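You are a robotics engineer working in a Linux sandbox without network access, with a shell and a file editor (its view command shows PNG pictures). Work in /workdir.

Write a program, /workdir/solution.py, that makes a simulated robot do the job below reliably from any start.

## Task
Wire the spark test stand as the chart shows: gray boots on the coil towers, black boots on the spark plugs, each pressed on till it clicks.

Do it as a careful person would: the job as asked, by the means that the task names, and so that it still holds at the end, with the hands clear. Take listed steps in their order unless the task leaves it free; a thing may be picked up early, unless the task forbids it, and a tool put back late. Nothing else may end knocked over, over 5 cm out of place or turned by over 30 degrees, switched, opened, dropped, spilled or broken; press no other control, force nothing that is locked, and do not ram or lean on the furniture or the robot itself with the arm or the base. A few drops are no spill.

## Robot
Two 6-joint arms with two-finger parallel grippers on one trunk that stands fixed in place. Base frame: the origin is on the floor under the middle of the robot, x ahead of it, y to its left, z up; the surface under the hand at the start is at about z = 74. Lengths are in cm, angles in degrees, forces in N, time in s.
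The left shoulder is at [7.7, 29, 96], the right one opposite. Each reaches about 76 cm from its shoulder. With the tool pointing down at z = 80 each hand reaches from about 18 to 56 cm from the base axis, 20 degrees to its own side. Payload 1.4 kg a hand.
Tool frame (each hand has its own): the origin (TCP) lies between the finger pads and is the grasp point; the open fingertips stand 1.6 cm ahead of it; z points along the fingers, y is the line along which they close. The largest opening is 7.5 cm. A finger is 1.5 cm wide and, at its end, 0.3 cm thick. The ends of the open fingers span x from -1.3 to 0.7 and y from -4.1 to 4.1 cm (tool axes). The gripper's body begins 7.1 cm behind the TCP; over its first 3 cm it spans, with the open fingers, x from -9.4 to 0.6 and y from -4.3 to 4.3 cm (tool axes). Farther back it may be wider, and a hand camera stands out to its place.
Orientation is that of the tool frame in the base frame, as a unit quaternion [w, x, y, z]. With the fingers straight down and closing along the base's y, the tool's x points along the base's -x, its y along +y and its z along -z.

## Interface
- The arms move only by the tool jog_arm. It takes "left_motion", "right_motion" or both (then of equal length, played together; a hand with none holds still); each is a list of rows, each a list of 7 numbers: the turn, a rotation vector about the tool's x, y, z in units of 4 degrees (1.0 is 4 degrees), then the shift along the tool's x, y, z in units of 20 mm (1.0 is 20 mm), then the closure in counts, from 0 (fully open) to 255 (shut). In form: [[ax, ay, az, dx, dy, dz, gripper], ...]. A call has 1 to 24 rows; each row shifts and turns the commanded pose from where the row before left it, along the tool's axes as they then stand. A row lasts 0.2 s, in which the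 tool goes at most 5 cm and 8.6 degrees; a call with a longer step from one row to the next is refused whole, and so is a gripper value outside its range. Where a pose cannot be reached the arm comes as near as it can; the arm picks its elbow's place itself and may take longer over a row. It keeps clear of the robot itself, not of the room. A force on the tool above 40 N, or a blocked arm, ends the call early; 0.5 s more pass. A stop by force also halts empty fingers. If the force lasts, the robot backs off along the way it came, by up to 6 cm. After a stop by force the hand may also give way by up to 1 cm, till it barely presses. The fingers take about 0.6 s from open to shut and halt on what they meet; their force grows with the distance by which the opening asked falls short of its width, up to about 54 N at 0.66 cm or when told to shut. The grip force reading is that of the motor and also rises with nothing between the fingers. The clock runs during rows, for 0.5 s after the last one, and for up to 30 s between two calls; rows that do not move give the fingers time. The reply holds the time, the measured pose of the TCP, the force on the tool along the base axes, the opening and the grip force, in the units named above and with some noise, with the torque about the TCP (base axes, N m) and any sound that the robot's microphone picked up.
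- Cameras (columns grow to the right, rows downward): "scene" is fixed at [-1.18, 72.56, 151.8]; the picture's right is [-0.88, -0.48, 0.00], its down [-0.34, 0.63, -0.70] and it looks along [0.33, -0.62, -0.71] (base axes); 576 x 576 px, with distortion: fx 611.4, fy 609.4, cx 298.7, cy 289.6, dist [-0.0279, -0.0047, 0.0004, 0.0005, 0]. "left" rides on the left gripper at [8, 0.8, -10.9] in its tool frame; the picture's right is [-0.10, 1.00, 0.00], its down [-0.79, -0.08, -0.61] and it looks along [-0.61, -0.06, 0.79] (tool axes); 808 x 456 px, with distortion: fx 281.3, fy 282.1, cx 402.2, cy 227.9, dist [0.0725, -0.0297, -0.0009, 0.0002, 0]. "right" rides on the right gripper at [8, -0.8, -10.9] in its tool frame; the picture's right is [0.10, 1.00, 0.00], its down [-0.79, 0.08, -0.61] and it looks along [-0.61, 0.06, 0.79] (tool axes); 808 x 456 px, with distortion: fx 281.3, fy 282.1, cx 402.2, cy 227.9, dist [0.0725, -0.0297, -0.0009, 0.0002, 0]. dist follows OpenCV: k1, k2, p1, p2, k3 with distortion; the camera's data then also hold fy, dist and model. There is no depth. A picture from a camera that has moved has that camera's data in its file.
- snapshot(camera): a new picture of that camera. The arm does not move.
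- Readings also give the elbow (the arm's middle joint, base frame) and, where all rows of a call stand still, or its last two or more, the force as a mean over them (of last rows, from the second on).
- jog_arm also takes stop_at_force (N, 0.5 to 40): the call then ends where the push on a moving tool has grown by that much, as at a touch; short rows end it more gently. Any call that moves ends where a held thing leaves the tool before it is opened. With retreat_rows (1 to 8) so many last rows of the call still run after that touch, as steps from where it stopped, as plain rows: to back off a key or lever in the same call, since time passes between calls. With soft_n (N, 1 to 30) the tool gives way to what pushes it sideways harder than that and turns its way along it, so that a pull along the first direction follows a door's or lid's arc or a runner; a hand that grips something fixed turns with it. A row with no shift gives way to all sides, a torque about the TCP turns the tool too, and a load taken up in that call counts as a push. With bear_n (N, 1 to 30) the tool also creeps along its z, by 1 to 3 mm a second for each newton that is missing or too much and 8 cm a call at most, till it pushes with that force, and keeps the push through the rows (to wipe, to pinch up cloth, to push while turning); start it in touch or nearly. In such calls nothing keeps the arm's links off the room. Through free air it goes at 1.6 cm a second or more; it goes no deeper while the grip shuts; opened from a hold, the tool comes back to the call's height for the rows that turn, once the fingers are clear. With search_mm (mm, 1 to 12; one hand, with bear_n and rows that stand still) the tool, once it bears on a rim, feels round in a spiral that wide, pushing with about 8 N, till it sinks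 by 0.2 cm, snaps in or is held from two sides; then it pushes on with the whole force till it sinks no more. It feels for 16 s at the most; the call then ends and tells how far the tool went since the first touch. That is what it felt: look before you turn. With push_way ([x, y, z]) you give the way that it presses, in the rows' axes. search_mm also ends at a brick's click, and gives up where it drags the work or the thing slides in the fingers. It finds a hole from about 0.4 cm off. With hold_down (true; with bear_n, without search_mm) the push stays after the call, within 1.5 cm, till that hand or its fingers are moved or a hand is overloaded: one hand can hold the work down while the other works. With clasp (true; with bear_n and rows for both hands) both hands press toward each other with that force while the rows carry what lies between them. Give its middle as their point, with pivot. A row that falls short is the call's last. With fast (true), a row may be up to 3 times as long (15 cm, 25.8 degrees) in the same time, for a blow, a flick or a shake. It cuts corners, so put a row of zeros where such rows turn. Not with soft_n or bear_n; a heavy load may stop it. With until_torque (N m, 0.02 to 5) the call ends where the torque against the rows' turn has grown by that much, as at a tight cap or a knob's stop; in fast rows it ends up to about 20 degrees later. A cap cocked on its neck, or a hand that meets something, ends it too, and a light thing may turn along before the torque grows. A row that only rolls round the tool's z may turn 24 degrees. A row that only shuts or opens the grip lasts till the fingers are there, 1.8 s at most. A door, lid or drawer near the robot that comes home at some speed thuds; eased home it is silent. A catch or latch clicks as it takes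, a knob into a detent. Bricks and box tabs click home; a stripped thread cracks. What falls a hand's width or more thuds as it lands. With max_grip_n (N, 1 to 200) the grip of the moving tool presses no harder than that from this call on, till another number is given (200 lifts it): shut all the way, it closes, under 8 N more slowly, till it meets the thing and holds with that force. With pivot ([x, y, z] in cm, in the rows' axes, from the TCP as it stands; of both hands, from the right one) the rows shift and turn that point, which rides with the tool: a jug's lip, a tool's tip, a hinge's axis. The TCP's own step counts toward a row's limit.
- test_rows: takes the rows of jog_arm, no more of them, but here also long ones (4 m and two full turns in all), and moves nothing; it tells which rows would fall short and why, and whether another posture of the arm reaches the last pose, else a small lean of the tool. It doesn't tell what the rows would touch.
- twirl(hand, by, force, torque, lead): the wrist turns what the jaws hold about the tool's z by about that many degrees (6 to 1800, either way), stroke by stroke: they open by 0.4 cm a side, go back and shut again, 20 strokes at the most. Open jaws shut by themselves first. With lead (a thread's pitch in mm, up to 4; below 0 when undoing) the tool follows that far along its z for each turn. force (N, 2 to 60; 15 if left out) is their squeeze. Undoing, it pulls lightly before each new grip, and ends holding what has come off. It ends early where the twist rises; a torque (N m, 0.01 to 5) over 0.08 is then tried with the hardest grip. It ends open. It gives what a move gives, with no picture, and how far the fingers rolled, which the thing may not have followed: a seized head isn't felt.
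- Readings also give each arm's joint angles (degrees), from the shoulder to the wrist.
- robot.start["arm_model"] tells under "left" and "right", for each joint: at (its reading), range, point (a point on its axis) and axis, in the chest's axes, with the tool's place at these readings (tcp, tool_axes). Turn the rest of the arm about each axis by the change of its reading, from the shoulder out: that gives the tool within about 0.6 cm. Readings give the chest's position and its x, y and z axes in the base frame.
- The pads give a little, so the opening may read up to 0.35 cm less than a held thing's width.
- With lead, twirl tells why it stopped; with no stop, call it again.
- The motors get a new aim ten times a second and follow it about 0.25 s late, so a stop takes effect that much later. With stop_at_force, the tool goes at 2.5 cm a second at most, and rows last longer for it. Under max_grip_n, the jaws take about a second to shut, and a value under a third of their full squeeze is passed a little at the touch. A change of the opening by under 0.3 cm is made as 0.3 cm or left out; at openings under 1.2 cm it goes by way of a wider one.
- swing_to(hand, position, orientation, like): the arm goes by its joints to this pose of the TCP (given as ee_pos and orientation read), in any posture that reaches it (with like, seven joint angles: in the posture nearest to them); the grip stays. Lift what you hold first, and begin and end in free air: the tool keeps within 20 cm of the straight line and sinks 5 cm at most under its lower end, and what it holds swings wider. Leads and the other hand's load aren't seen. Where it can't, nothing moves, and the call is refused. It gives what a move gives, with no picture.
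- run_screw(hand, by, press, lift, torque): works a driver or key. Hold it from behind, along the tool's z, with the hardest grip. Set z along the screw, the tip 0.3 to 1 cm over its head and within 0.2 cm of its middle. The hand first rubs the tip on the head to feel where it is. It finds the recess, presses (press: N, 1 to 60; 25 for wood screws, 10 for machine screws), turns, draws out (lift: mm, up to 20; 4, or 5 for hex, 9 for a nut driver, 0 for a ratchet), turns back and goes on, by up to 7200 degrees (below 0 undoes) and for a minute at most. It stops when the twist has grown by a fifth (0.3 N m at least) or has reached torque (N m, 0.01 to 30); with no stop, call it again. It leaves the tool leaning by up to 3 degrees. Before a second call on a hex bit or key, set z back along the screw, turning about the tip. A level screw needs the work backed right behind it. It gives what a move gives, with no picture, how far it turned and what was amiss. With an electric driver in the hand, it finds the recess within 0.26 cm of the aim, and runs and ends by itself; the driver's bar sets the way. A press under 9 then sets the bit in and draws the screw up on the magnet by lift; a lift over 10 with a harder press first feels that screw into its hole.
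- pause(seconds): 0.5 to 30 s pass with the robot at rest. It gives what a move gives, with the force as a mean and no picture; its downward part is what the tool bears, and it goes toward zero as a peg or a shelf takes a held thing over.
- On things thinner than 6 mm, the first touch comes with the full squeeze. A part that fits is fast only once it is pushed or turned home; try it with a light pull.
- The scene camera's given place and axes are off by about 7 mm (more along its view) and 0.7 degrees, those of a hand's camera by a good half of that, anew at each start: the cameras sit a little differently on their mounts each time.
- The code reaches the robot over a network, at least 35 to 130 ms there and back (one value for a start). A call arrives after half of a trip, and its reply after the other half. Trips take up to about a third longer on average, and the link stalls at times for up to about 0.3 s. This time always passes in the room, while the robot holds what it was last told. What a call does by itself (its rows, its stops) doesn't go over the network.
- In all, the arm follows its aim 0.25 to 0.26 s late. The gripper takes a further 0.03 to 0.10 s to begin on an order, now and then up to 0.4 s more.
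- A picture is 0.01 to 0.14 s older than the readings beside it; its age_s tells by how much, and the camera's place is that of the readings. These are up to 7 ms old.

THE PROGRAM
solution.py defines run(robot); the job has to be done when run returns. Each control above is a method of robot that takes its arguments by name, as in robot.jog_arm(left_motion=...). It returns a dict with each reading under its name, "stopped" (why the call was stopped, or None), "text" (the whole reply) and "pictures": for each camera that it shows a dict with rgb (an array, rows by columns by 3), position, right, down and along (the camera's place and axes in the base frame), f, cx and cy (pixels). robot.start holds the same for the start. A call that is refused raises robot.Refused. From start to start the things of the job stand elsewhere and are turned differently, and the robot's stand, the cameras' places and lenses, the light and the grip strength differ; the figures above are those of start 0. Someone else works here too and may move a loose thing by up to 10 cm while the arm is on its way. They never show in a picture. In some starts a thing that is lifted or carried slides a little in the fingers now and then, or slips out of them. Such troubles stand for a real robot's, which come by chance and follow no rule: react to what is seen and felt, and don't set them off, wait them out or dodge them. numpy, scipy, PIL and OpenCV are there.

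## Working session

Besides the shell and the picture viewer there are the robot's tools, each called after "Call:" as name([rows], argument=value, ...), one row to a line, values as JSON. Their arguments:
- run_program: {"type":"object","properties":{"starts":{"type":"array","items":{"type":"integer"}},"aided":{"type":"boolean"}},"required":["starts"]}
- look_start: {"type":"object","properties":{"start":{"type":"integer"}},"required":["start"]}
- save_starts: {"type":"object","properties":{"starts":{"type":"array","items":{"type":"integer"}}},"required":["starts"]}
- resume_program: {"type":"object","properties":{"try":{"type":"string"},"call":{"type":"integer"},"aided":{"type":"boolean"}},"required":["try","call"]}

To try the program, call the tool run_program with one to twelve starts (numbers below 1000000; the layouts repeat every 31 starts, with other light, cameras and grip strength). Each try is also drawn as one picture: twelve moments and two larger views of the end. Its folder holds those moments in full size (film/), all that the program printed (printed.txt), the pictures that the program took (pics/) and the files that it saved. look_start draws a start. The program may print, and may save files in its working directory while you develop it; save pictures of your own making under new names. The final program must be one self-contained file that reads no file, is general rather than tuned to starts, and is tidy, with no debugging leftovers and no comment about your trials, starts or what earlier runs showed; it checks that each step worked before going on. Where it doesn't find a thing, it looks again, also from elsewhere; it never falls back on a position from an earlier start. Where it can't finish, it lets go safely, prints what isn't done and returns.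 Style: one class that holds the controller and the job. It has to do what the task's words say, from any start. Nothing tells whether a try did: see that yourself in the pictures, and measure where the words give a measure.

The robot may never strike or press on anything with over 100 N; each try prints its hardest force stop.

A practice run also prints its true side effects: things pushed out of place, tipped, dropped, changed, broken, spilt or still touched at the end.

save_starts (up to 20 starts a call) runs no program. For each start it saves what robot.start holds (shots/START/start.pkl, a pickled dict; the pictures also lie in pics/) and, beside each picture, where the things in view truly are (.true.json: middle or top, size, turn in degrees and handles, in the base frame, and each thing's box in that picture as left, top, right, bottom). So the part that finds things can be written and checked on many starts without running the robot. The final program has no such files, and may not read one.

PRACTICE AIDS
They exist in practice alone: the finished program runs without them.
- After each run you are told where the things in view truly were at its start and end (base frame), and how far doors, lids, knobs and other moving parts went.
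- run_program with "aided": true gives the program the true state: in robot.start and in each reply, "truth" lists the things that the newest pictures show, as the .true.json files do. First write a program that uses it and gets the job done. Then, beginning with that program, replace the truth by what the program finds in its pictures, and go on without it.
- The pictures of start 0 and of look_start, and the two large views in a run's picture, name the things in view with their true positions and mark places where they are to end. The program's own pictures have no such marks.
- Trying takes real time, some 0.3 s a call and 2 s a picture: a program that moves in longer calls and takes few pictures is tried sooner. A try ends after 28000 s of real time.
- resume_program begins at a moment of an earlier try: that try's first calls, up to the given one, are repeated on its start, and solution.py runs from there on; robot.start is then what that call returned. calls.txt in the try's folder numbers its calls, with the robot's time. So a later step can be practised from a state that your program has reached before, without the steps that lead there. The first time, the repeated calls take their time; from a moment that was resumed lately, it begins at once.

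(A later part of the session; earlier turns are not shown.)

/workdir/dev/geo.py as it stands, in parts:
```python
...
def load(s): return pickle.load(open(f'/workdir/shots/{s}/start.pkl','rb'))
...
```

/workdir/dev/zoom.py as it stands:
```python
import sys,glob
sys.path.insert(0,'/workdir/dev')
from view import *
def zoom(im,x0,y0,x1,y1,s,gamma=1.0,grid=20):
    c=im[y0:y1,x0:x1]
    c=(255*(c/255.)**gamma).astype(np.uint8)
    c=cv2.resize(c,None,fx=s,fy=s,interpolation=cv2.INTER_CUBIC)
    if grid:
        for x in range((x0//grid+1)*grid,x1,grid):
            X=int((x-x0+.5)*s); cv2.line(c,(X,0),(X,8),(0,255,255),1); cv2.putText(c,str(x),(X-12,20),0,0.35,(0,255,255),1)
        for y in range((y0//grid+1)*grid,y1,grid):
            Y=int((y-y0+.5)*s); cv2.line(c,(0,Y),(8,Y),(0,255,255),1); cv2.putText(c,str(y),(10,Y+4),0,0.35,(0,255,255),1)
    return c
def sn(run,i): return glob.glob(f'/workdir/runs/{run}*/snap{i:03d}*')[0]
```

```bash
cd /workdir; cat src/g_calib.py src/h_space.py dev/wrap.py dev/vv.py dev/lib.py
```

```text
# ------------------------------------------------------------- calibration
# The unknowns: each arm's six joint errors, then the stand's place and yaw in the base frame.

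ERROR_SPREAD = np.r_[np.tile(np.radians([1.8, 0.6, 0.7, 2.5, 2.0, 2.2]), 2), 30, 30, 0.1, 0.2]
ERROR_MEAN = np.r_[np.zeros(12), 39, 0, TABLE, 0]
UNMODELLED = np.diag(np.repeat([np.radians(0.3), 0.17], 3) ** 2)


def stand_pose(errors):
    return frame(about(2, errors[15]), errors[12:15])


def joint_errors(errors, hand):
    return errors[:6] if hand == "left" else errors[6:12]


def camera_pose(errors, hand, joints, mount):
    """A hand camera's pose in the stand's frame, and how it moves in its own axes with the unknowns."""
    tool, spins, points = chain(hand, joints + joint_errors(errors, hand))
    pose, jacobian = tool @ mount, np.zeros((16, 6))
    joint_errors(jacobian, hand)[:] = np.hstack([spins, np.cross(spins, pose[:3, 3] - points)])
    jacobian[12:15, 3:] = -np.eye(3)
    jacobian[15] = -np.r_[Z, np.cross(Z, pose[:3, 3] - errors[12:15])]
    return inverse(stand_pose(errors)) @ pose, np.kron(np.eye(2), pose[:3, :3].T) @ jacobian.T


def calibrate(errors, sightings):
    """The unknowns that explain the cameras' sightings of the stand, outliers aside, and their covariance."""
    prior = np.diag(ERROR_SPREAD ** -2.0)
    for tolerance in (300, 100, 30, 15, 15):
        information, pull = prior.copy(), prior @ (ERROR_MEAN - errors)
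        for seen in sightings:
            pose, jacobian = camera_pose(errors, seen.hand, seen.joints, seen.mount)
            miss = step_of(inverse(pose) @ seen.pose)
            weighted = jacobian.T @ seen.weight / (1 + miss @ seen.weight @ miss / tolerance)
            information, pull = information + weighted @ jacobian, pull + weighted @ miss
        errors = errors + np.linalg.solve(information, pull)
    return errors, np.linalg.inv(information)


def register(view, model, blocked, expected, covariance):
    """Place a view on the stand, searching more widely if need be. Returns the edges' information or None."""
    reach = np.linalg.norm(expected[:3, 3] - [5, np.clip(expected[1, 3], -15, 15), 5])
    doubt = view.focal[0] * np.sqrt(np.trace(covariance[:2, :2]) + np.trace(covariance[3:5, 3:5]) / reach ** 2)
    results = []
    for spread in [covariance] * int(doubt < 9) + [covariance + 25 * UNMODELLED]:
        view.pose, starts = expected, [expected]
        if spread is not covariance:
            if home_in(view, model, blocked, spread) < 0.5:
                break
            starts = [frame(origin=shift * Y) @ view.pose for shift in (0, 4, -4)]
        for view.pose in starts:
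            share, count, information = track(view, model, blocked, 10, expected, spread)
            if share > 0.55 and count >= 30:
                results.append((share, view.pose, information))
        if results and max(result[0] for result in results) > 0.7:
            break
    view.share, view.pose, information = max(results, key=lambda result: result[0], default=(0, expected, None))
    return information


# --------------------------------------------------------------- clearance
# Obstacles are balls (x, y, z, radius) in the stand's frame.

HEIGHTS = np.array([-1.4, 0.0, 1.4, 3.3, 4.5, 5.2, 6.0, 10.2, 10.3])  # above the TCP
FRONTS = np.array([0.75, 2.0, 3.15, 4.85, 6.3, 8.1, 9.7, 9.8, 7.6])  # how far the hand reaches ahead there
THICKNESS = np.array([0.25, 0.5, 0.75, 1.55, 2.1, 2.4, 2.45, 2.45, 1.5])
CAMERA_BOX = np.array([8.85, 0.8, -12.0]) + np.array(list(itertools.product((-1.25, 1.25), repeat=3))) @ np.array(
    [[-0.79, -0.08, -0.61], [-0.1, 1.0, 0.0], [-0.61, -0.06, 0.79]])
PLATFORM = np.array([[-20.0, -42.0, 81.0], [16.0, 42.0, 86.0]])


def row_of_balls(start, end, radius):
    count = int(np.linalg.norm(np.subtract(end, start)) / 0.8) + 2
    return np.c_[np.linspace(start, end, count), np.full(count, radius)]


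def stand_balls():
    rows = [((x, -15.4, z), (x, 15.4, z), 0.35) for x, z in ((2.77, 5.25), (2.77, 2.5), (6.37, 5.25))]
    rows += [((x, -16.5, z), (x, 16.5, z), 0.5) for x in (10.95, 11.95) for z in (9.3, 11.3)]
    rows += [((0.0, -19.2, 0.3), (0.0, 19.2, 0.3), 0.3)]
    for side in (1, -1):
        rows += [((0, side * y, 0.3), (12.6, side * y, 0.3), 0.3) for y in (17.5, 19.2)]
        rows += [((2.77, side * 15.4, z), (6.37, side * 15.4, z), 0.35) for z in (2.5, 5.25)]
        rows += [((11.45, side * 15, 1), (11.45, side * 15, 8.8), 1.15)]
        rows += [((x, side * 18.1, 0.4), (x, side * 18.1, 0.5), 0.75) for x in (1.1, 11.3)]
    for y in COLUMNS:
        rows += [((0.55, y, TOWER_Z), (2, y, TOWER_Z), 0.62), ((6.2, y, PLUG_Z), (6.3, y, PLUG_Z), 0.3),
                 ((6.9, y, PLUG_Z), (8, y, PLUG_Z), 0.47), ((8.7, y, PLUG_Z), (10, y, PLUG_Z), 0.7)]
    return np.vstack([row_of_balls(*row) for row in rows])


def boot_balls(boot, cable=3.0):
    """Balls that fill a boot and a piece of its cable."""
    stations = np.r_[np.arange(-cable, 0, 0.7), np.linspace(0.3, length_of(boot.kind) - 0.7, 6)]
    return np.c_[along(boot, stations), np.interp(stations, *PROFILE[boot.kind].T, left=CABLE)]


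def cable_balls(view, boot):
    """Balls for the cables that the view shows on the table around a boot."""
    spots = at_height(view, np.argwhere(view.red & ~view.hidden)[:, ::-1], CABLE)
    spots = np.unique(np.rint(3 * spots[np.linalg.norm(spots - along(boot, 2.5), axis=1) < 4]), axis=0) / 3
    return np.c_[spots[:, :2], np.tile([0.5, 0.12], (len(spots), 1))]


def ball_clearance(poses, gap, balls):
    """For each tool pose, about how far the hand stays from the nearest ball."""
    middle = poses[:, :3, 3].mean(axis=0)
    balls = balls[np.linalg.norm(balls[:, :3] - middle, axis=1) < 19 + np.abs(poses[:, :3, 3] - middle).max()]
    if not len(balls):
        return np.full(len(poses), 9.0)
    local = ((balls[None, :, :3] - poses[:, None, :3, 3]) @ poses[:, :3, :3]).astype(np.float32)
    back, aside, height = local[..., 0], np.abs(local[..., 1]), -local[..., 2]
    outer = np.maximum(gap / 2 + np.interp(height, HEIGHTS, THICKNESS), 4.3 * (height > 6.7) * (height < 10.3))
    hand = np.maximum.reduce([0.72 * (-back - np.interp(height, HEIGHTS, FRONTS)), back - FINGER_BACK, aside - outer,
                              HEIGHTS[0] - height, np.minimum(gap / 2 - aside, 6.7 - height)])
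    camera = np.maximum.reduce([np.abs(back - 5.3) - 5.3, aside - 2.2, np.abs(height - 12) - 2])
    return (np.minimum(hand, camera) - balls[:, 3]).min(axis=1)


def hand_corners(poses, hand, gap):
    """The hand's outermost corners at each tool pose, the camera's first."""
    corners = np.vstack([CAMERA_BOX * [1, HANDS[hand], 1], finger_corners(gap, 1).reshape(-1, 3),
                         finger_corners(gap, -1).reshape(-1, 3),
                         list(itertools.product((-9.8, 0.7), (-4.3, 4.3), (-7.1, -10.1))), [(4, 0, -10), (-1, 0, -19)]])
    return corners @ np.swapaxes(poses[:, :3, :3], 1, 2) + poses[:, None, :3, 3]


def platform_clearance(corners):
    """For each set of corners in the base frame, its distance from the robot's own platform."""
    return np.maximum(PLATFORM[0] - corners, corners - PLATFORM[1]).max(axis=2).min(axis=1)


def shortfall(values, wanted):
    return np.maximum(1 - values / wanted, 0) ** 2


# ------------------------------------------------------------------- grips

OPENING = {"gray": 3.2, "black": 2.9}
STATION = {"gray": 2.7, "black": 3.3}  # where the pads best hold a boot
SEATED = {"gray": 2.2, "black": 2.6}  # how deep a post goes into a boot that has clicked
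LEANS = np.radians([0, 7, -7, 14, -14, 22, -22, 32, -32])
ROLLS = frame(about(0, LEANS))


def grip_choices(kind):
    """Tool poses in a boot's frame, and how much each is disliked."""
    pitch, shift, depth = np.array(list(itertools.product(
        (-10, -4, 1, 5, 8, 11, 14, 18, 22, 27, 32, 38, 45), (-0.6, -0.3, 0, 0.3), (0.7, 0.9, 1.1)))).T
    axes = attitude(pitch=pitch)
    pads = np.stack([np.full_like(depth, -0.2), 0 * depth, depth], axis=1)
    origins = (STATION[kind] + shift)[:, None] * X - (axes @ pads[:, :, None])[..., 0]
    return frame(axes, origins), 0.1 * ((pitch - 17) / 20) ** 2 + 0.5 * shift ** 2 + 1.2 * (depth - 0.7) ** 2


def kind_of(post):
    return "gray" if post in TOWERS else "black"


def tip_of(post):
    if post in TOWERS:
        return np.array([0, COLUMNS[TOWERS.index(post)], TOWER_Z])
    return np.array([PLUG_X, COLUMNS[PLUGS.index(post)], PLUG_Z])


def boot_on(post, depth, spread=(3, 2, 0.3, 0.1, 0.15)):
    return boot_at(kind_of(post), tip_of(post) + (depth - length_of(kind_of(post))) * X, X, spread)


def levelled(boot):
    """A boot's pose, rolled so that its y is level."""
    return frame(np.column_stack([boot.pose[:3, 0], *across(boot.pose[:3, 0])]), boot.pose[:3, 3])


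def lifted(poses, lean_axes, height):
    return frame(poses[..., :3, :3], poses[..., :3, 3] + height * lean_axes[..., :3, 2])


def gripped(boot, spread):
    """A boot in the tool's frame, as the fingers centre it between them."""
    return boot_at(boot.kind, boot.pose[:3, 3] * [1, 0, 1], unit(boot.pose[:3, 0] * [1, 0, 1]), spread)


# ================= development wrapper
import pickle, time, os, traceback
np.set_printoptions(precision=2, suppress=True, linewidth=220, legacy='1.25')
DEG = np.repeat([57.3, 1], 3)
def W(*a):
    with open('log.txt', 'a') as f: print(*a, file=f)
class Counting:
    def __init__(s, r): s.r = r; s.n = 0; s.start = r.start; s.Refused = r.Refused; s.pic = None
    def jog_arm(s, **k):
        s.n += 1; r = s.r.jog_arm(**k)
        x = [l for l in r['text'].split('\n') if not l.startswith(('t:', 'left_', 'right_', 'chest')) and 'joints allow' not in l]
        if x or r['stopped']: W('      !! call', s.n, r['stopped'], x)
        return r
    def snapshot(s, **k):
        s.n += 1; r = s.r.snapshot(**k); s.pic = r['pictures'][k['camera']]; return r
def bdesc(b):
    a = b.pose[:3, 0]
    return f"{b.kind[0]}{along(b, length_of(b.kind) / 2)} yaw{np.degrees(np.arctan2(a[1], a[0])):.0f} up{np.degrees(np.arcsin(a[2])):.0f} m{getattr(b, 'merit', 0):.2f}"
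def pdesc(T):
    R = T[:3, :3] @ DOWN; e = Rotation.from_matrix(R).as_euler('ZXY', degrees=True)
    return f"{T[:3, 3]} y{e[0]:.0f} l{e[1]:.0f} p{-e[2]:.0f}"
FITS = []
_fit = fit_boot
def fit_boot(view, boot):
    f = _fit(view, boot); FITS.append((view.pose, boot, f)); return f
class Dev(SparkStandWirer):
    shot = 0; pending = None; quiet = False
    def flush(s):
        if s.pending:
            d = s.pending; d['fits'] = FITS[-3:] if len(FITS) <= 3 else []; d['loose'] = s.loose if len(FITS) > 3 else []
            pickle.dump(d, open(f"v{d['n']:03d}.pkl", 'wb'))
        FITS.clear(); s.pending = None
    def look(s, view=None, gap=None):
        s.flush(); before = s.tool(); t = time.time()
        v = super().look(view, gap); s.shot += 1
        p = dict(s.robot.pic); p['rgb'] = cv2.imencode('.jpg', p['rgb'], [1, 97])[1]
        s.pending = dict(n=s.shot, pic=p, pose=v.pose.copy(), hand=s.hand, mount=s.mount[s.hand], gap=s.gap(), depths=dict(s.depths), held=s.held, expected=before @ s.mount[s.hand])
        W(f"    look {s.shot} c{s.robot.n} {s.hand[0]} share {v.share:.2f} at {pdesc(s.tool())} corr {(s.tool() - before)[:3, 3]} {np.degrees(turn_of(s.tool()[:3, :3] @ before[:3, :3].T))} gap {s.gap()} cpu {time.time() - t:.1f}")
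        return v
    def drive(s, stops, *a, **k):
        ok = super().drive(stops, *a, **k); s.drives = getattr(s, 'drives', 0) + 1
        if s.quiet is not False:
            h = s.hand; R = s.tool()[:3, :3] @ s.held.pose[:3, 0]
            W(f"      c{s.robot.n} mouth {s.mouth(s.quiet)} ax {np.degrees(R[1:])} F {s.reply[h + '_force']} lag {(s.aim[h] - s.reading(h))[:3, 3]} trim {np.degrees(s.trim[h])} gap {s.gap()}")
        elif getattr(s, 'goal', None) is not None: s.trail.append(str((s.tool() - s.goal)[:3, 3]))
        return ok
    def reach(s, goal, *a, **k):
        s.goal, s.trail = goal, []; r = super().reach(goal, *a, **k); s.goal = None
        W(f"    reach c{s.robot.n} {pdesc(goal)} {' '.join(s.trail)} F {s.reply[s.hand + '_force']}"); return r
    def travel(s, goal, *a, **k):
        super().travel(goal, *a, **k); W(f"    travel c{s.robot.n} t{s.reply['t']:.0f} {s.hand[0]} {pdesc(goal)} err {(s.tool() - goal)[:3, 3]} q {np.degrees(s.joints()).round()}")
    def slide(s, post, rolled, depth, most):
        W('    slide', post, round(depth, 2)); s.quiet = post
        try: return super().slide(post, rolled, depth, most)
        finally: s.quiet = False
    def plan(s, boot, *a, **k):
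        t = time.time(); p = super().plan(boot, *a, **k)
        W(f"    plan {bdesc(boot)} -> {p.hand} cost {p.cost:.2f} grip {pdesc(p.roll @ p.grip)} cpu {time.time() - t:.1f}"); return p
    def survey(s, *a):
        super().survey(*a); W('    loose', '; '.join(map(bdesc, s.loose)))
    def squeeze(s, n):
        if FITS: W('    boot', bdesc(FITS[-1][2]))
        super().squeeze(n); W('    squeeze', n, 'gap', s.gap(), s.reply[s.hand + '_gripper_force'])
    def check_held(s):
        v = super().check_held(); g = s.grip_now()
        W(f"    held m{s.held.merit:.2f} fits {len(FITS)} grip {pdesc(g)} fresh {pdesc(inverse(levelled(FITS[0][2]) @ frame(about(0, np.pi))))} mouth {apply(s.tool(), along(s.held, length_of(s.held.kind)))}"); return v
    def move(s, lead, post):
        s.flush(); s.op = getattr(s, 'op', -1) + 1
        pickle.dump({k: v for k, v in s.__dict__.items() if k not in ('robot', 'reply')} | dict(calls=s.robot.n), open(f'ck{s.op:02d}.pkl', 'wb'))
        W(f"== op {s.op} {lead}->{post} c{s.robot.n} t{s.reply['t']:.0f} real {time.time() - s.t0:.0f}")
        if s.op >= STOP: raise KeyboardInterrupt
        super().move(lead, post)
def run(robot):
    r = Counting(robot)
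    try:
        if RESUME:
            d = Dev.__new__(Dev); d.__dict__.update(pickle.load(open(RESUME, 'rb'))); d.robot, d.reply, r.n = r, robot.start, d.calls
            if 'left_ee_pos' not in d.reply: d.reply = robot.pause(seconds=0.5); r.n += 1
            d.t0 = time.time(); d.op -= 1
            for lead, post in [(l, p) for l, ps in MOVES for p in ps][d.op + 1:]: d.move(lead, post)
            d.finish() if hasattr(d, 'finish') else d.park()
        else:
            d = Dev(r); d.t0 = time.time(); d.run()
    except KeyboardInterrupt: pass
    except Exception:
        W(traceback.format_exc()); print(traceback.format_exc()[-300:])
    d.flush(); W('== end', d.reply['t'], time.time() - d.t0); print('op', getattr(d, 'op', None), 't', d.reply['t'], 'real', round(time.time() - d.t0), {k: round(float(v), 1) for k, v in d.depths.items()})
# vv.py run start n,n,n [z|f] [cols]
from lib import *
def loadv(run,s,n):
    d=pickle.load(open(f'/workdir/runs/{int(run):03d}_start{s}/v{n:03d}.pkl','rb')); p=dict(d['pic']); p['rgb']=cv2.imdecode(p['rgb'],1)
    v=View(p); v.pose=d['mount']; v.hidden=grown(hand_mask(v,d['gap']),1); v.pose=d['pose']; return v,d
def ids(a): return [k for x in a.split(',') for k in (range(int(x.split('-')[0]),int(x.split('-')[-1])+1))]
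if __name__=='__main__':
    mode=sys.argv[4] if len(sys.argv)>4 else 'z'; ims=[]; N=ids(sys.argv[3])
    for n in N:
        v,d=loadv(sys.argv[1],sys.argv[2],n); sc={'z':2.2,'f':1,'m':1.3,'s':.66}[mode]; im=bgr(v,sc,.7)
        if mode in 'fm':
            try: dots(im,project(v,clear_edges(v,stand_model(),v.hidden|v.red)[0]),sc,(0,255,255),0)
            except Exception: pass
        for b in d['loose']: draw_boot(im,v,b,sc)
        for pose,b0,b in d['fits'][-1:]:
            v.pose=pose; draw_boot(im,v,b,sc,False)
        if mode=='z': im=im[int(90*sc):int(270*sc),int(335*sc):int(470*sc)]
        if mode=='m': im=im[0:int(300*sc),int(230*sc):int(575*sc)]
        ims.append(im)
    show(ims,int(sys.argv[5]) if len(sys.argv)>5 else {'z':6,'f':2,'m':4,'s':3}[mode],1,N)
import sys; sys.path.insert(0,'/workdir/dev')
import glob,pickle,time,json
from zoom import zoom,sn,pic,img,montage
from base import quat
for _f in sorted(glob.glob('/workdir/src/[a-w]_*.py')): exec(compile(open(_f).read(),_f,'exec'))
np.set_printoptions(precision=2,suppress=True,linewidth=200)
def rpose(r,h): return frame(quat(r[h+'_orientation']),r[h+'_ee_pos'])
def View(p):
    v=view_of(p); v.rgb=p['rgb']; v.read=v.pose.copy(); return v
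def survey(s):
    out=[]
    for h,p,r in pickle.load(open(glob.glob(f'/workdir/runs/*_start{s}/survey.pkl')[0],'rb')):
        p['rgb']=cv2.imdecode(p['rgb'],1); out.append((h,p,r))
    return out
def bgr(v,s=1,g=.75): return cv2.resize((255*(v.rgb[...,::-1]/255.)**g).astype(np.uint8),None,fx=s,fy=s,interpolation=cv2.INTER_CUBIC)
def dots(im,px,s,col,r=1):
    for u in px.reshape(-1,2):
        if abs(u).max()<5000: cv2.circle(im,tuple(np.rint((u+.5)*s-.5).astype(int)),r,col,-1)
def show(ims,cols=2,scale=1,labels=None): montage(ims,cols,'/workdir/dev/z.png',scale,labels)
def draw_boot(im,v,b,s,text=True):
    dots(im,project(v,boot_edges(v,b)[0]),s,(0,255,0) if b.kind=='gray' else (255,200,0),1)
    u=project(v,along(b,length_of(b.kind)+1))
    if text and hasattr(b,'merit') and abs(u).max()<3000: cv2.putText(im,f'{b.merit:.2f}',tuple((u*s).astype(int)),0,.4,(255,0,255),1)
```

```bash
cd /workdir; ls runs/015_start6 runs/015_start6/film | head -80 | tr '\n' ' '; echo; grep -n "==\|loose\|plan\|!!" runs/015_start6/log.txt | cut -c1-260 | head -50
```

```text
runs/015_start6: calls.txt ck00.pkl ck01.pkl film film.png log.txt pics printed.txt solution.py v001.pkl v002.pkl v003.pkl v004.pkl v005.pkl v006.pkl v007.pkl v008.pkl v009.pkl v010.pkl v011.pkl v012.pkl v013.pkl v014.pkl v015.pkl v016.pkl v017.pkl v018.pkl v019.pkl v020.pkl v021.pkl v022.pkl v023.pkl v024.pkl v025.pkl v026.pkl v027.pkl v028.pkl v029.pkl v030.pkl v031.pkl v032.pkl v033.pkl  runs/015_start6/film: 00_0s.png 01_28s.png 02_47s.png 03_70s.png 04_93s.png 05_117s.png 06_139s.png 07_174s.png 08_216s.png 09_267s.png 10_315s.png 11_377s.png 
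9:== op 0 D->A c10 t21 real 29
15:    loose b[-9.11 21.27  0.86] yaw-68 up-0 m1.04; b[ 3.77 27.62  0.83] yaw-96 up-1 m1.04; b[14.53 23.39  0.82] yaw-89 up-2 m1.04; b[23.12 26.72  0.79] yaw-91 up-2 m1.04; g[10.12 23.83  0.97] yaw-90 up-1 m1.04; g[-13.39  20.01   1.  ] yaw-67 up1 m1.03; g[-0.
16:    plan g[10.12 23.83  0.97] yaw-90 up-1 m1.04 -> left cost 0.22 grip [2.02 0.   0.89] y-0 l0 p27 cpu 0.7
17:    plan g[-13.39  20.01   1.  ] yaw-67 up1 m1.03 -> left cost 0.05 grip [2.29 0.   0.82] y-0 l0 p14 cpu 0.5
18:    plan g[-0.62 28.61  0.87] yaw-97 up-3 m0.98 -> left cost 0.09 grip [2.33 0.   0.85] y-0 l0 p11 cpu 0.8
19:    plan g[18.96 27.44  0.82] yaw-91 up-1 m0.98 -> left cost 0.40 grip [ 2.05 -0.13  1.05] y0 l7 p8 cpu 0.9
20:    plan g[-13.39  20.01   1.  ] yaw-67 up1 m1.03 -> left cost 0.05 grip [2.29 0.   0.82] y-0 l0 p14 cpu 1.4
23:    plan g[-13.39  20.07   1.08] yaw-69 up-1 m1.02 -> left cost 0.05 grip [2.23 0.   0.79] y-0 l0 p18 cpu 0.4
56:== op 1 D->5 c46 t76 real 134
59:    loose b[-2.86 22.54  0.84] yaw23 up-1 m1.04; g[-0.61 28.59  1.01] yaw-95 up-1 m1.03; b[ 3.69 27.63  0.84] yaw-96 up-1 m0.93
60:    plan b[-2.86 22.54  0.84] yaw23 up-1 m1.04 -> left cost 0.20 grip [3.02 0.   0.88] y-0 l0 p5 cpu 0.6
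63:    plan b[-2.94 22.53  0.93] yaw23 up-2 m1.04 -> left cost 0.10 grip [2.93 0.   0.85] y-0 l0 p11 cpu 0.6
304:    self.put(post, home, low=bool(source) and kind == "gray")
310:== end 376.7 854.7700428962708
```

View /workdir/start0/pics/000_scene.png

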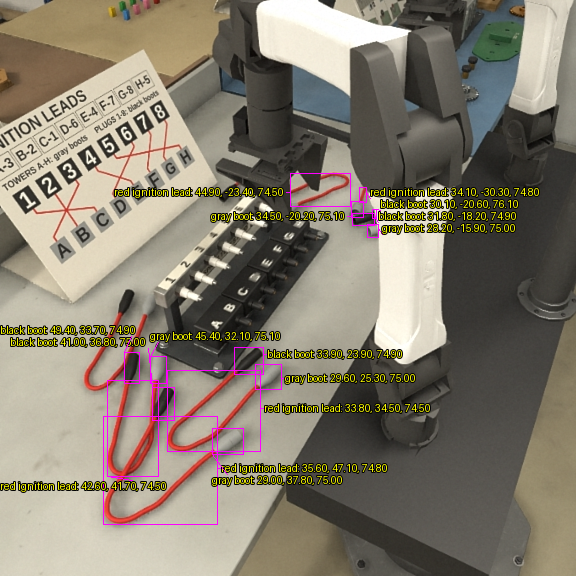

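```bash
cd /workdir; sed -n 56,84p runs/015_start6/log.txt | cut -c1-230; cd dev; python vv.py 15 6 12,13,14,15,16,17 s 3
```

```text
== op 1 D->5 c46 t76 real 134
    travel c47 t78 l [-2.69 20.04 11.59] y-0 l0 p-0 err [ 0.1  -0.43 -0.4 ] q [23. 31. 93. 52. 87. 23.]
    look 13 c48 l share 0.83 at [-2.57 19.7  11.2 ] y1 l-1 p0 corr [0.02 0.08 0.02] [0.01 0.05 0.03] gap 3.22 cpu 1.5
    loose b[-2.86 22.54  0.84] yaw23 up-1 m1.04; g[-0.61 28.59  1.01] yaw-95 up-1 m1.03; b[ 3.69 27.63  0.84] yaw-96 up-1 m0.93
    plan b[-2.86 22.54  0.84] yaw23 up-1 m1.04 -> left cost 0.20 grip [3.02 0.   0.88] y-0 l0 p5 cpu 0.6
    travel c50 t84 l [-2.34 22.76  6.71] y23 l0 p4 err [ 0.14 -0.56 -0.34] q [ 18.  31. 106.  38.  89.  41.]
    look 14 c51 l share 0.82 at [-2.25 22.26  6.35] y23 l-2 p4 corr [-0.05  0.06 -0.02] [-0.34 -0.09 -0.  ] gap 2.93 cpu 1.7
    plan b[-2.94 22.53  0.93] yaw23 up-2 m1.04 -> left cost 0.10 grip [2.93 0.   0.85] y-0 l0 p11 cpu 0.6
    reach c54 [-2.53 22.71  3.96] y23 l0 p9 [ 0.13 -0.53 -0.27] [-0.   -0.16 -0.14] [ 0.03 -0.06 -0.04] F [1.0, -0.1, 0.0]
    look 15 c55 l share 0.80 at [-2.43 22.67  3.92] y23 l-0 p9 corr [0.08 0.02 0.  ] [ 0.03 -0.06  0.12] gap 2.93 cpu 1.5
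    reach c56 [-2.66 22.62  1.84] y23 l0 p9 [0.01 0.04 0.09] F [0.0, -0.6, 1.9]
    look 16 c57 l share 0.94 at [-2.59 22.74  1.96] y23 l0 p9 corr [0.06 0.07 0.03] [ 0.14 -0.06  0.19] gap 2.93 cpu 1.5
    boot b[-3.06 22.47  1.05] yaw23 up-2 m1.04
    squeeze 14 gap 1.68 13.2
    reach c59 [-2.53 22.8   5.88] y23 l0 p9 [ 0.01  0.05 -0.08] F [-0.3, 0.4, -2.0]
    look 17 c60 l share 0.80 at [-2.63 22.76  5.74] y23 l0 p9 corr [-0.11 -0.09 -0.06] [-0.17  0.05 -0.27] gap 1.68 cpu 1.6
    held m1.04 fits 1 grip [ 3.   -0.01  0.8 ] y0 l-0 p12 fresh [ 3.   -0.01  0.8 ] y0 l-0 p12 mouth [-0.67 23.6   4.83]
    travel c61 t98 l [ 2.43 -1.09 14.04] y0 l-14 p12 err [-0.13  0.47 -0.07] q [40. 51. 54. 56. 85. 41.]
    look 18 c62 l share 0.83 at [ 2.32 -0.36 13.72] y0 l-12 p11 corr [ 0.02  0.27 -0.25] [0.61 0.17 0.06] gap 1.65 cpu 2.4
    held m0.88 fits 1 grip [ 3.12 -0.01  1.28] y1 l-0 p11 fresh [ 3.12 -0.01  1.28] y1 l-0 p11 mouth [ 4.36 -0.64 12.46]
    reach c66 [ 3.25 -1.7  11.59] y1 l-14 p11 [-0.16  0.55 -0.1 ] [-0.01  0.15 -0.02] [-0.02  0.05 -0.16] [-0.01  0.02  0.05] F [-3.8, 4.2, -0.9]
    look 19 c67 l share 0.81 at [ 3.2  -1.66 11.6 ] y1 l-14 p11 corr [-0.04  0.03 -0.04] [ 0.02  0.01 -0.01] gap 1.65 cpu 1.6
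    held m0.84 fits 1 grip [ 3.09 -0.08  1.24] y0 l-0 p7 fresh [ 3.09 -0.08  1.24] y0 l-0 p7 mouth [ 5.36 -1.81 10.51]
    reach c69 [ 3.22 -1.78 11.58] y0 l-14 p7 [ 0.07 -0.14  0.14] [ 0.01 -0.01  0.02] F [-6.2, 5.1, -1.9]
    look 20 c70 l share 0.80 at [ 3.04 -1.96 11.61] y-0 l-14 p7 corr [-0.19 -0.17  0.01] [ 0.03 -0.01 -0.21] gap 1.65 cpu 1.7
    held m0.98 fits 1 grip [ 3.17 -0.04  0.83] y1 l0 p-1 fresh [ 3.17 -0.04  0.83] y1 l0 p-1 mouth [ 5.14 -2.08 11.09]
    reach c74 [ 3.3  -1.84 11.16] y1 l-14 p-2 [-0.9   0.68 -0.33] [-1.55  1.3  -0.54] [-1.73  1.35 -0.82] [-1.64  1.23 -0.52] F [-2.4, 1.7, 0.0]
    look 21 c75 l share 0.80 at [ 1.64 -0.27 10.57] y1 l-13 p-3 corr [-0.02  0.34 -0.08] [-0.02 -0.02  0.35] gap 1.65 cpu 2.3
    held m0.90 fits 2 grip [ 3.15 -0.02  0.87] y1 l0 p-2 fresh [ 3.1  -0.01  0.96] y1 l0 p-3 mouth [ 3.65 -0.44  9.68]
```

View /workdir/dev/z.png

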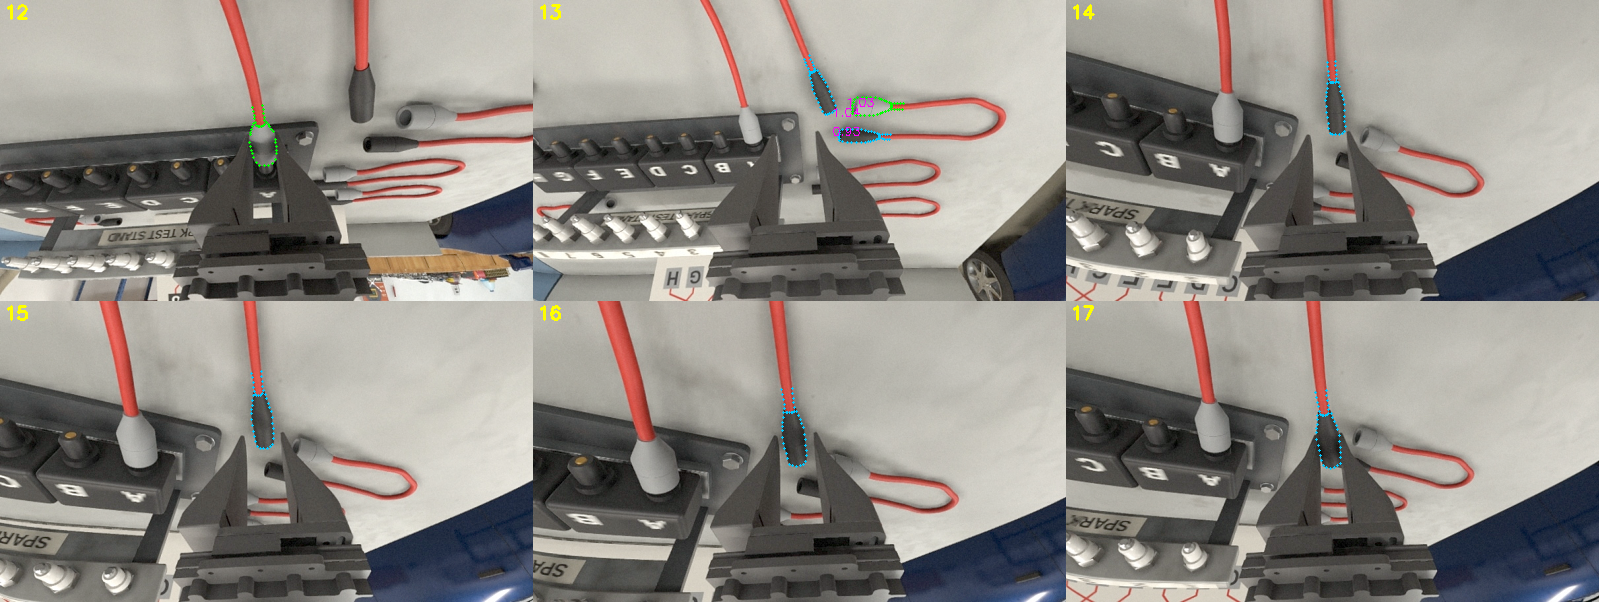

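View /workdir/runs/015_start6/film/07_174s.png

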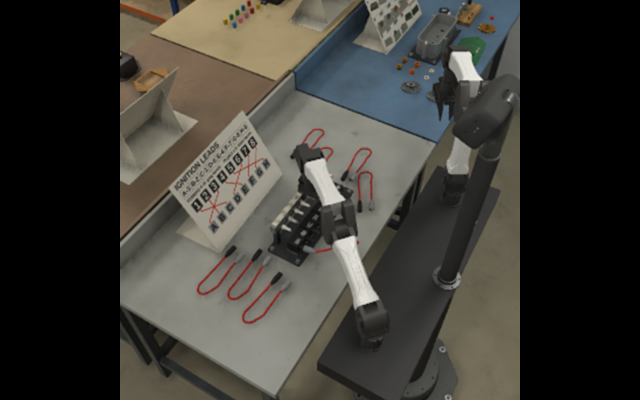

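```bash
cd /workdir; sed -n 85,104p runs/015_start6/log.txt | cut -c1-230; sed -n 70,76p runs/015_start6/calls.txt | cut -c1-400; cd dev; python vv.py 15 6 18-23 z 6
```

```text
    boot b[0.53 0.03 0.89] yaw-179 up-2 m0.90
    squeeze 200 gap 1.62 49.4
    slide 5 1.5
      c77 mouth [-3.26  1.24 -0.75] ax [ 0.13 -1.56] F [6.6, -3.5, -0.3] lag [ 0.16 -0.42  0.21] trim [-0.09  0.8  -0.8   1.24 -0.53  0.72] gap 1.62
      c78 mouth [-3.22  0.05 -0.37] ax [ 0.07 -0.33] F [4.2, -1.8, -1.9] lag [ 0.15 -0.27  0.2 ] trim [ 0.31  0.64 -0.8   0.81 -0.54  1.09] gap 1.62
      c79 mouth [-2.97  0.06 -0.24] ax [-0.05  0.48] F [3.2, -2.3, -0.9] lag [ 0.27 -0.28  0.2 ] trim [ 0.27 -0.18  0.53 -0.01 -0.72  1.04] gap 1.62
      c80 mouth [-2.7   0.07 -0.19] ax [-0.05  0.47] F [1.6, -1.8, -1.3] lag [ 0.3  -0.29  0.23] trim [ 0.2  -0.01  0.03  0.32 -1.03  1.02] gap 1.62
      c81 mouth [-2.73  0.44 -0.46] ax [0.3  0.42] F [-0.8, 0.4, -2.9] lag [ 0.22 -0.3   0.43] trim [ 0.13  0.25 -0.59  0.68 -1.34  1.01] gap 1.62
      c82 mouth [-2.89  0.66 -0.58] ax [-0.01  0.1 ] F [6.9, -4.8, -1.9] lag [ 0.15 -0.26  0.14] trim [ 0.19  0.8  -0.8   2.   -1.6   0.99] gap 1.62
      c83 mouth [-2.35  0.17 -0.29] ax [-0.02  0.68] F [-1.1, 0.5, 0.6] lag [ 0.06 -0.27 -0.01] trim [ 0.29  0.8  -0.8   2.   -1.97  1.13] gap 1.62
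      c84 mouth [-2.57  0.78 -0.7 ] ax [0.04 0.42] F [5.0, -2.6, -0.8] lag [ 0.12 -0.32  0.21] trim [ 0.23  0.8  -0.8   2.   -2.    1.13] gap 1.62
      c85 mouth [-2.37  0.43 -0.59] ax [0.23 1.  ] F [6.0, -3.2, -2.8] lag [ 0.13 -0.21  0.14] trim [ 0.36  0.8  -0.8   2.   -2.    1.3 ] gap 1.62
      c86 mouth [-2.29  0.65 -0.75] ax [0.23 0.99] F [4.0, -2.7, -1.0] lag [ 0.19 -0.29  0.24] trim [ 0.35  0.8  -0.8   2.   -2.    1.25] gap 1.62
      c87 mouth [-1.97  0.68 -0.6 ] ax [0.25 2.01] F [6.3, -4.8, -1.3] lag [ 0.19 -0.28  0.06] trim [ 0.39  0.8  -0.8   2.   -2.    1.28] gap 1.62
      c88 mouth [-1.8   0.86 -0.79] ax [0.58 1.97] F [5.2, -2.7, -0.2] lag [ 0.2  -0.3   0.19] trim [ 0.39  0.8  -0.8   2.   -2.    1.27] gap 1.62
      c89 mouth [-1.65  0.85 -0.88] ax [0.58 1.97] F [4.7, -2.5, -2.0] lag [ 0.22 -0.26  0.25] trim [ 0.43  0.8  -0.8   2.   -2.    1.17] gap 1.62
      c90 mouth [-1.87  1.12 -1.07] ax [0.15 1.78] F [3.9, -2.1, -0.6] lag [ 0.19 -0.25  0.2 ] trim [ 0.46  0.8  -0.8   2.   -2.    1.08] gap 1.62
    slide 5 -0.5
      c91 mouth [-3.69  0.74 -0.58] ax [-0.32 -2.65] F [-0.2, 2.5, -2.1] lag [-0.04 -0.29  0.13] trim [ 0.46  0.8  -0.8   2.   -2.    1.08] gap 1.62
      c92 mouth [-3.91 -0.6   0.48] ax [-0.19 -0.14] F [-4.2, 3.6, -0.4] lag [ 0.01 -0.24  0.03] trim [ 0.8  -0.8   0.8  -0.06 -1.49  1.57] gap 1.62
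70 105.7 s snapshot
71 107.8 s jog_arm
72 108.8 s jog_arm
73 109.8 s jog_arm
74 110.8 s jog_arm
75 110.9 s snapshot
76 113.1 s jog_arm
```

View /workdir/dev/z.png

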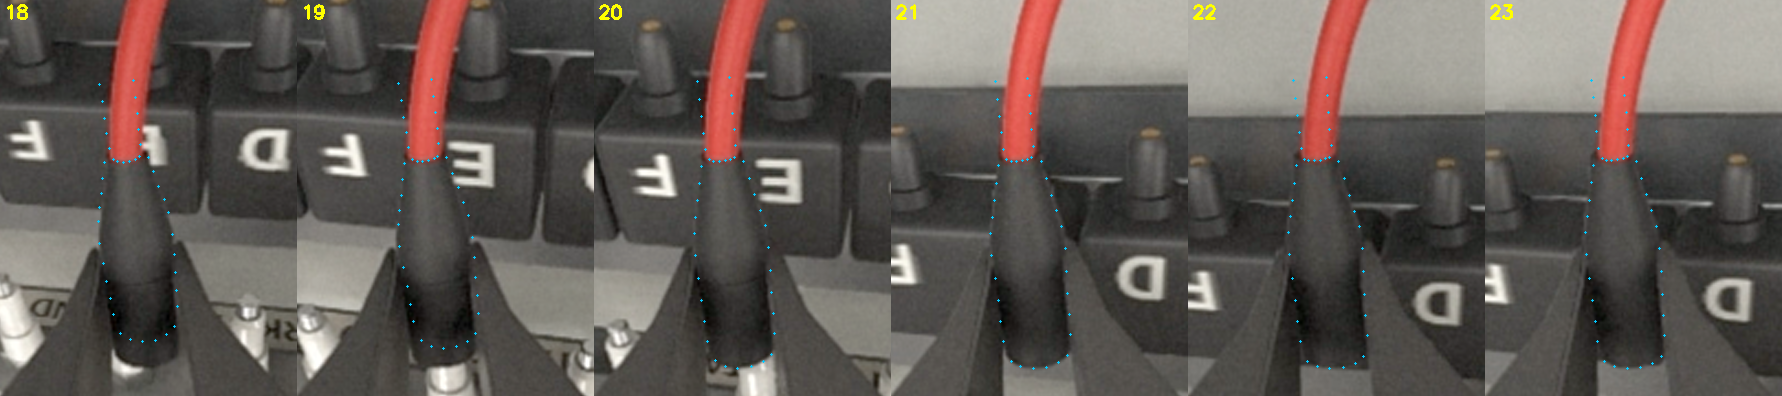

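```bash
cd /workdir; python - <<'E'
import json
d=json.load(open('shots/6/pics/000_left.true.json')) if __import__('os').path.exists('shots/6/pics/000_left.true.json') else None
s=json.dumps(d); print(len(s)); print(s[:1500])
E
grep -h "squeeze" runs/015_start*/log.txt | cut -c1-60 | sort | uniq -c | sort -k3,3n -k5,5n | awk '{printf "%s:%s ", $3,$5}'; cd dev; python vv.py 15 6 8-12,16-18 z 8
```

```text
2814
{"time_s": 0.0, "things": [{"name": "red ignition lead", "centre": [26.2, 24.0, 74.5], "corners": [[31.2, 17.5, 74.9], [24.7, 31.2, 74.4], [22.7, 29.7, 74.3], [27.1, 15.8, 75.0]], "top_z": 75.1, "box": [168, 51, 299, 148]}, {"name": "gray boot", "centre": [27.8, 14.1, 75.0], "size": [2.1, 2.0, 4.2], "yaw": -160.0, "tilt": 90, "foot_top_z": [74.0, 76.1], "box": [137, 107, 177, 135]}, {"name": "black boot", "centre": [32.1, 15.3, 74.9], "size": [1.8, 1.7, 5.2], "yaw": -160.0, "tilt": 90, "foot_top_z": [74.0, 75.8], "box": [168, 139, 208, 167]}, {"name": "red ignition lead", "centre": [38.5, -30.2, 74.5], "corners": [[43.0, -34.8, 74.4], [36.7, -22.1, 74.9], [32.8, -24.2, 75.0], [39.7, -37.0, 74.3]], "top_z": 75.1, "box": [-65, 186, -35, 247]}, {"name": "gray boot", "centre": [31.9, -22.5, 75.0], "size": [2.1, 2.0, 4.2], "yaw": 46.0, "tilt": 90, "foot_top_z": [74.0, 76.1], "box": [-61, 164, -46, 190]}, {"name": "black boot", "centre": [35.5, -20.0, 74.9], "size": [1.8, 1.7, 5.2], "yaw": 64.0, "tilt": 90, "foot_top_z": [74.0, 75.8], "box": [-41, 184, -20, 210]}, {"name": "red ignition lead", "centre": [43.8, 32.1, 74.5], "corners": [[45.9, 39.1, 74.4], [43.4, 38.8, 74.4], [40.8, 24.4, 75.0], [45.2, 24.0, 74.9]], "top_z": 75.1, "box": [284, 198, 388, 232]}, {"name": "gray boot", "centre": [40.6, 22.6, 75.0], "size": [2.1, 2.0, 4.2], "yaw": 20.0, "tilt": 90, "foot_top_z":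 [74.0, 76.1], "box": [251, 198, 285, 212]}, {"name": "black boot", "centre": [44.9, 21.6, 74.9], "size": [1.8, 
14:1.5 14:1.51 14:1.55 14:1.55 14:1.65 14:1.65 14:1.65 14:1.65 14:1.65 14:1.65 14:1.66 14:1.68 14:1.98 14:1.98 14:1.98 200:1.59 200:1.59 200:1.59 200:1.59 200:1.61 200:1.62 200:1.62 200:1.91 200:1.91 200:1.92 200:1.93 200:1.94 200:1.94 200:1.94 200:1.94 
```

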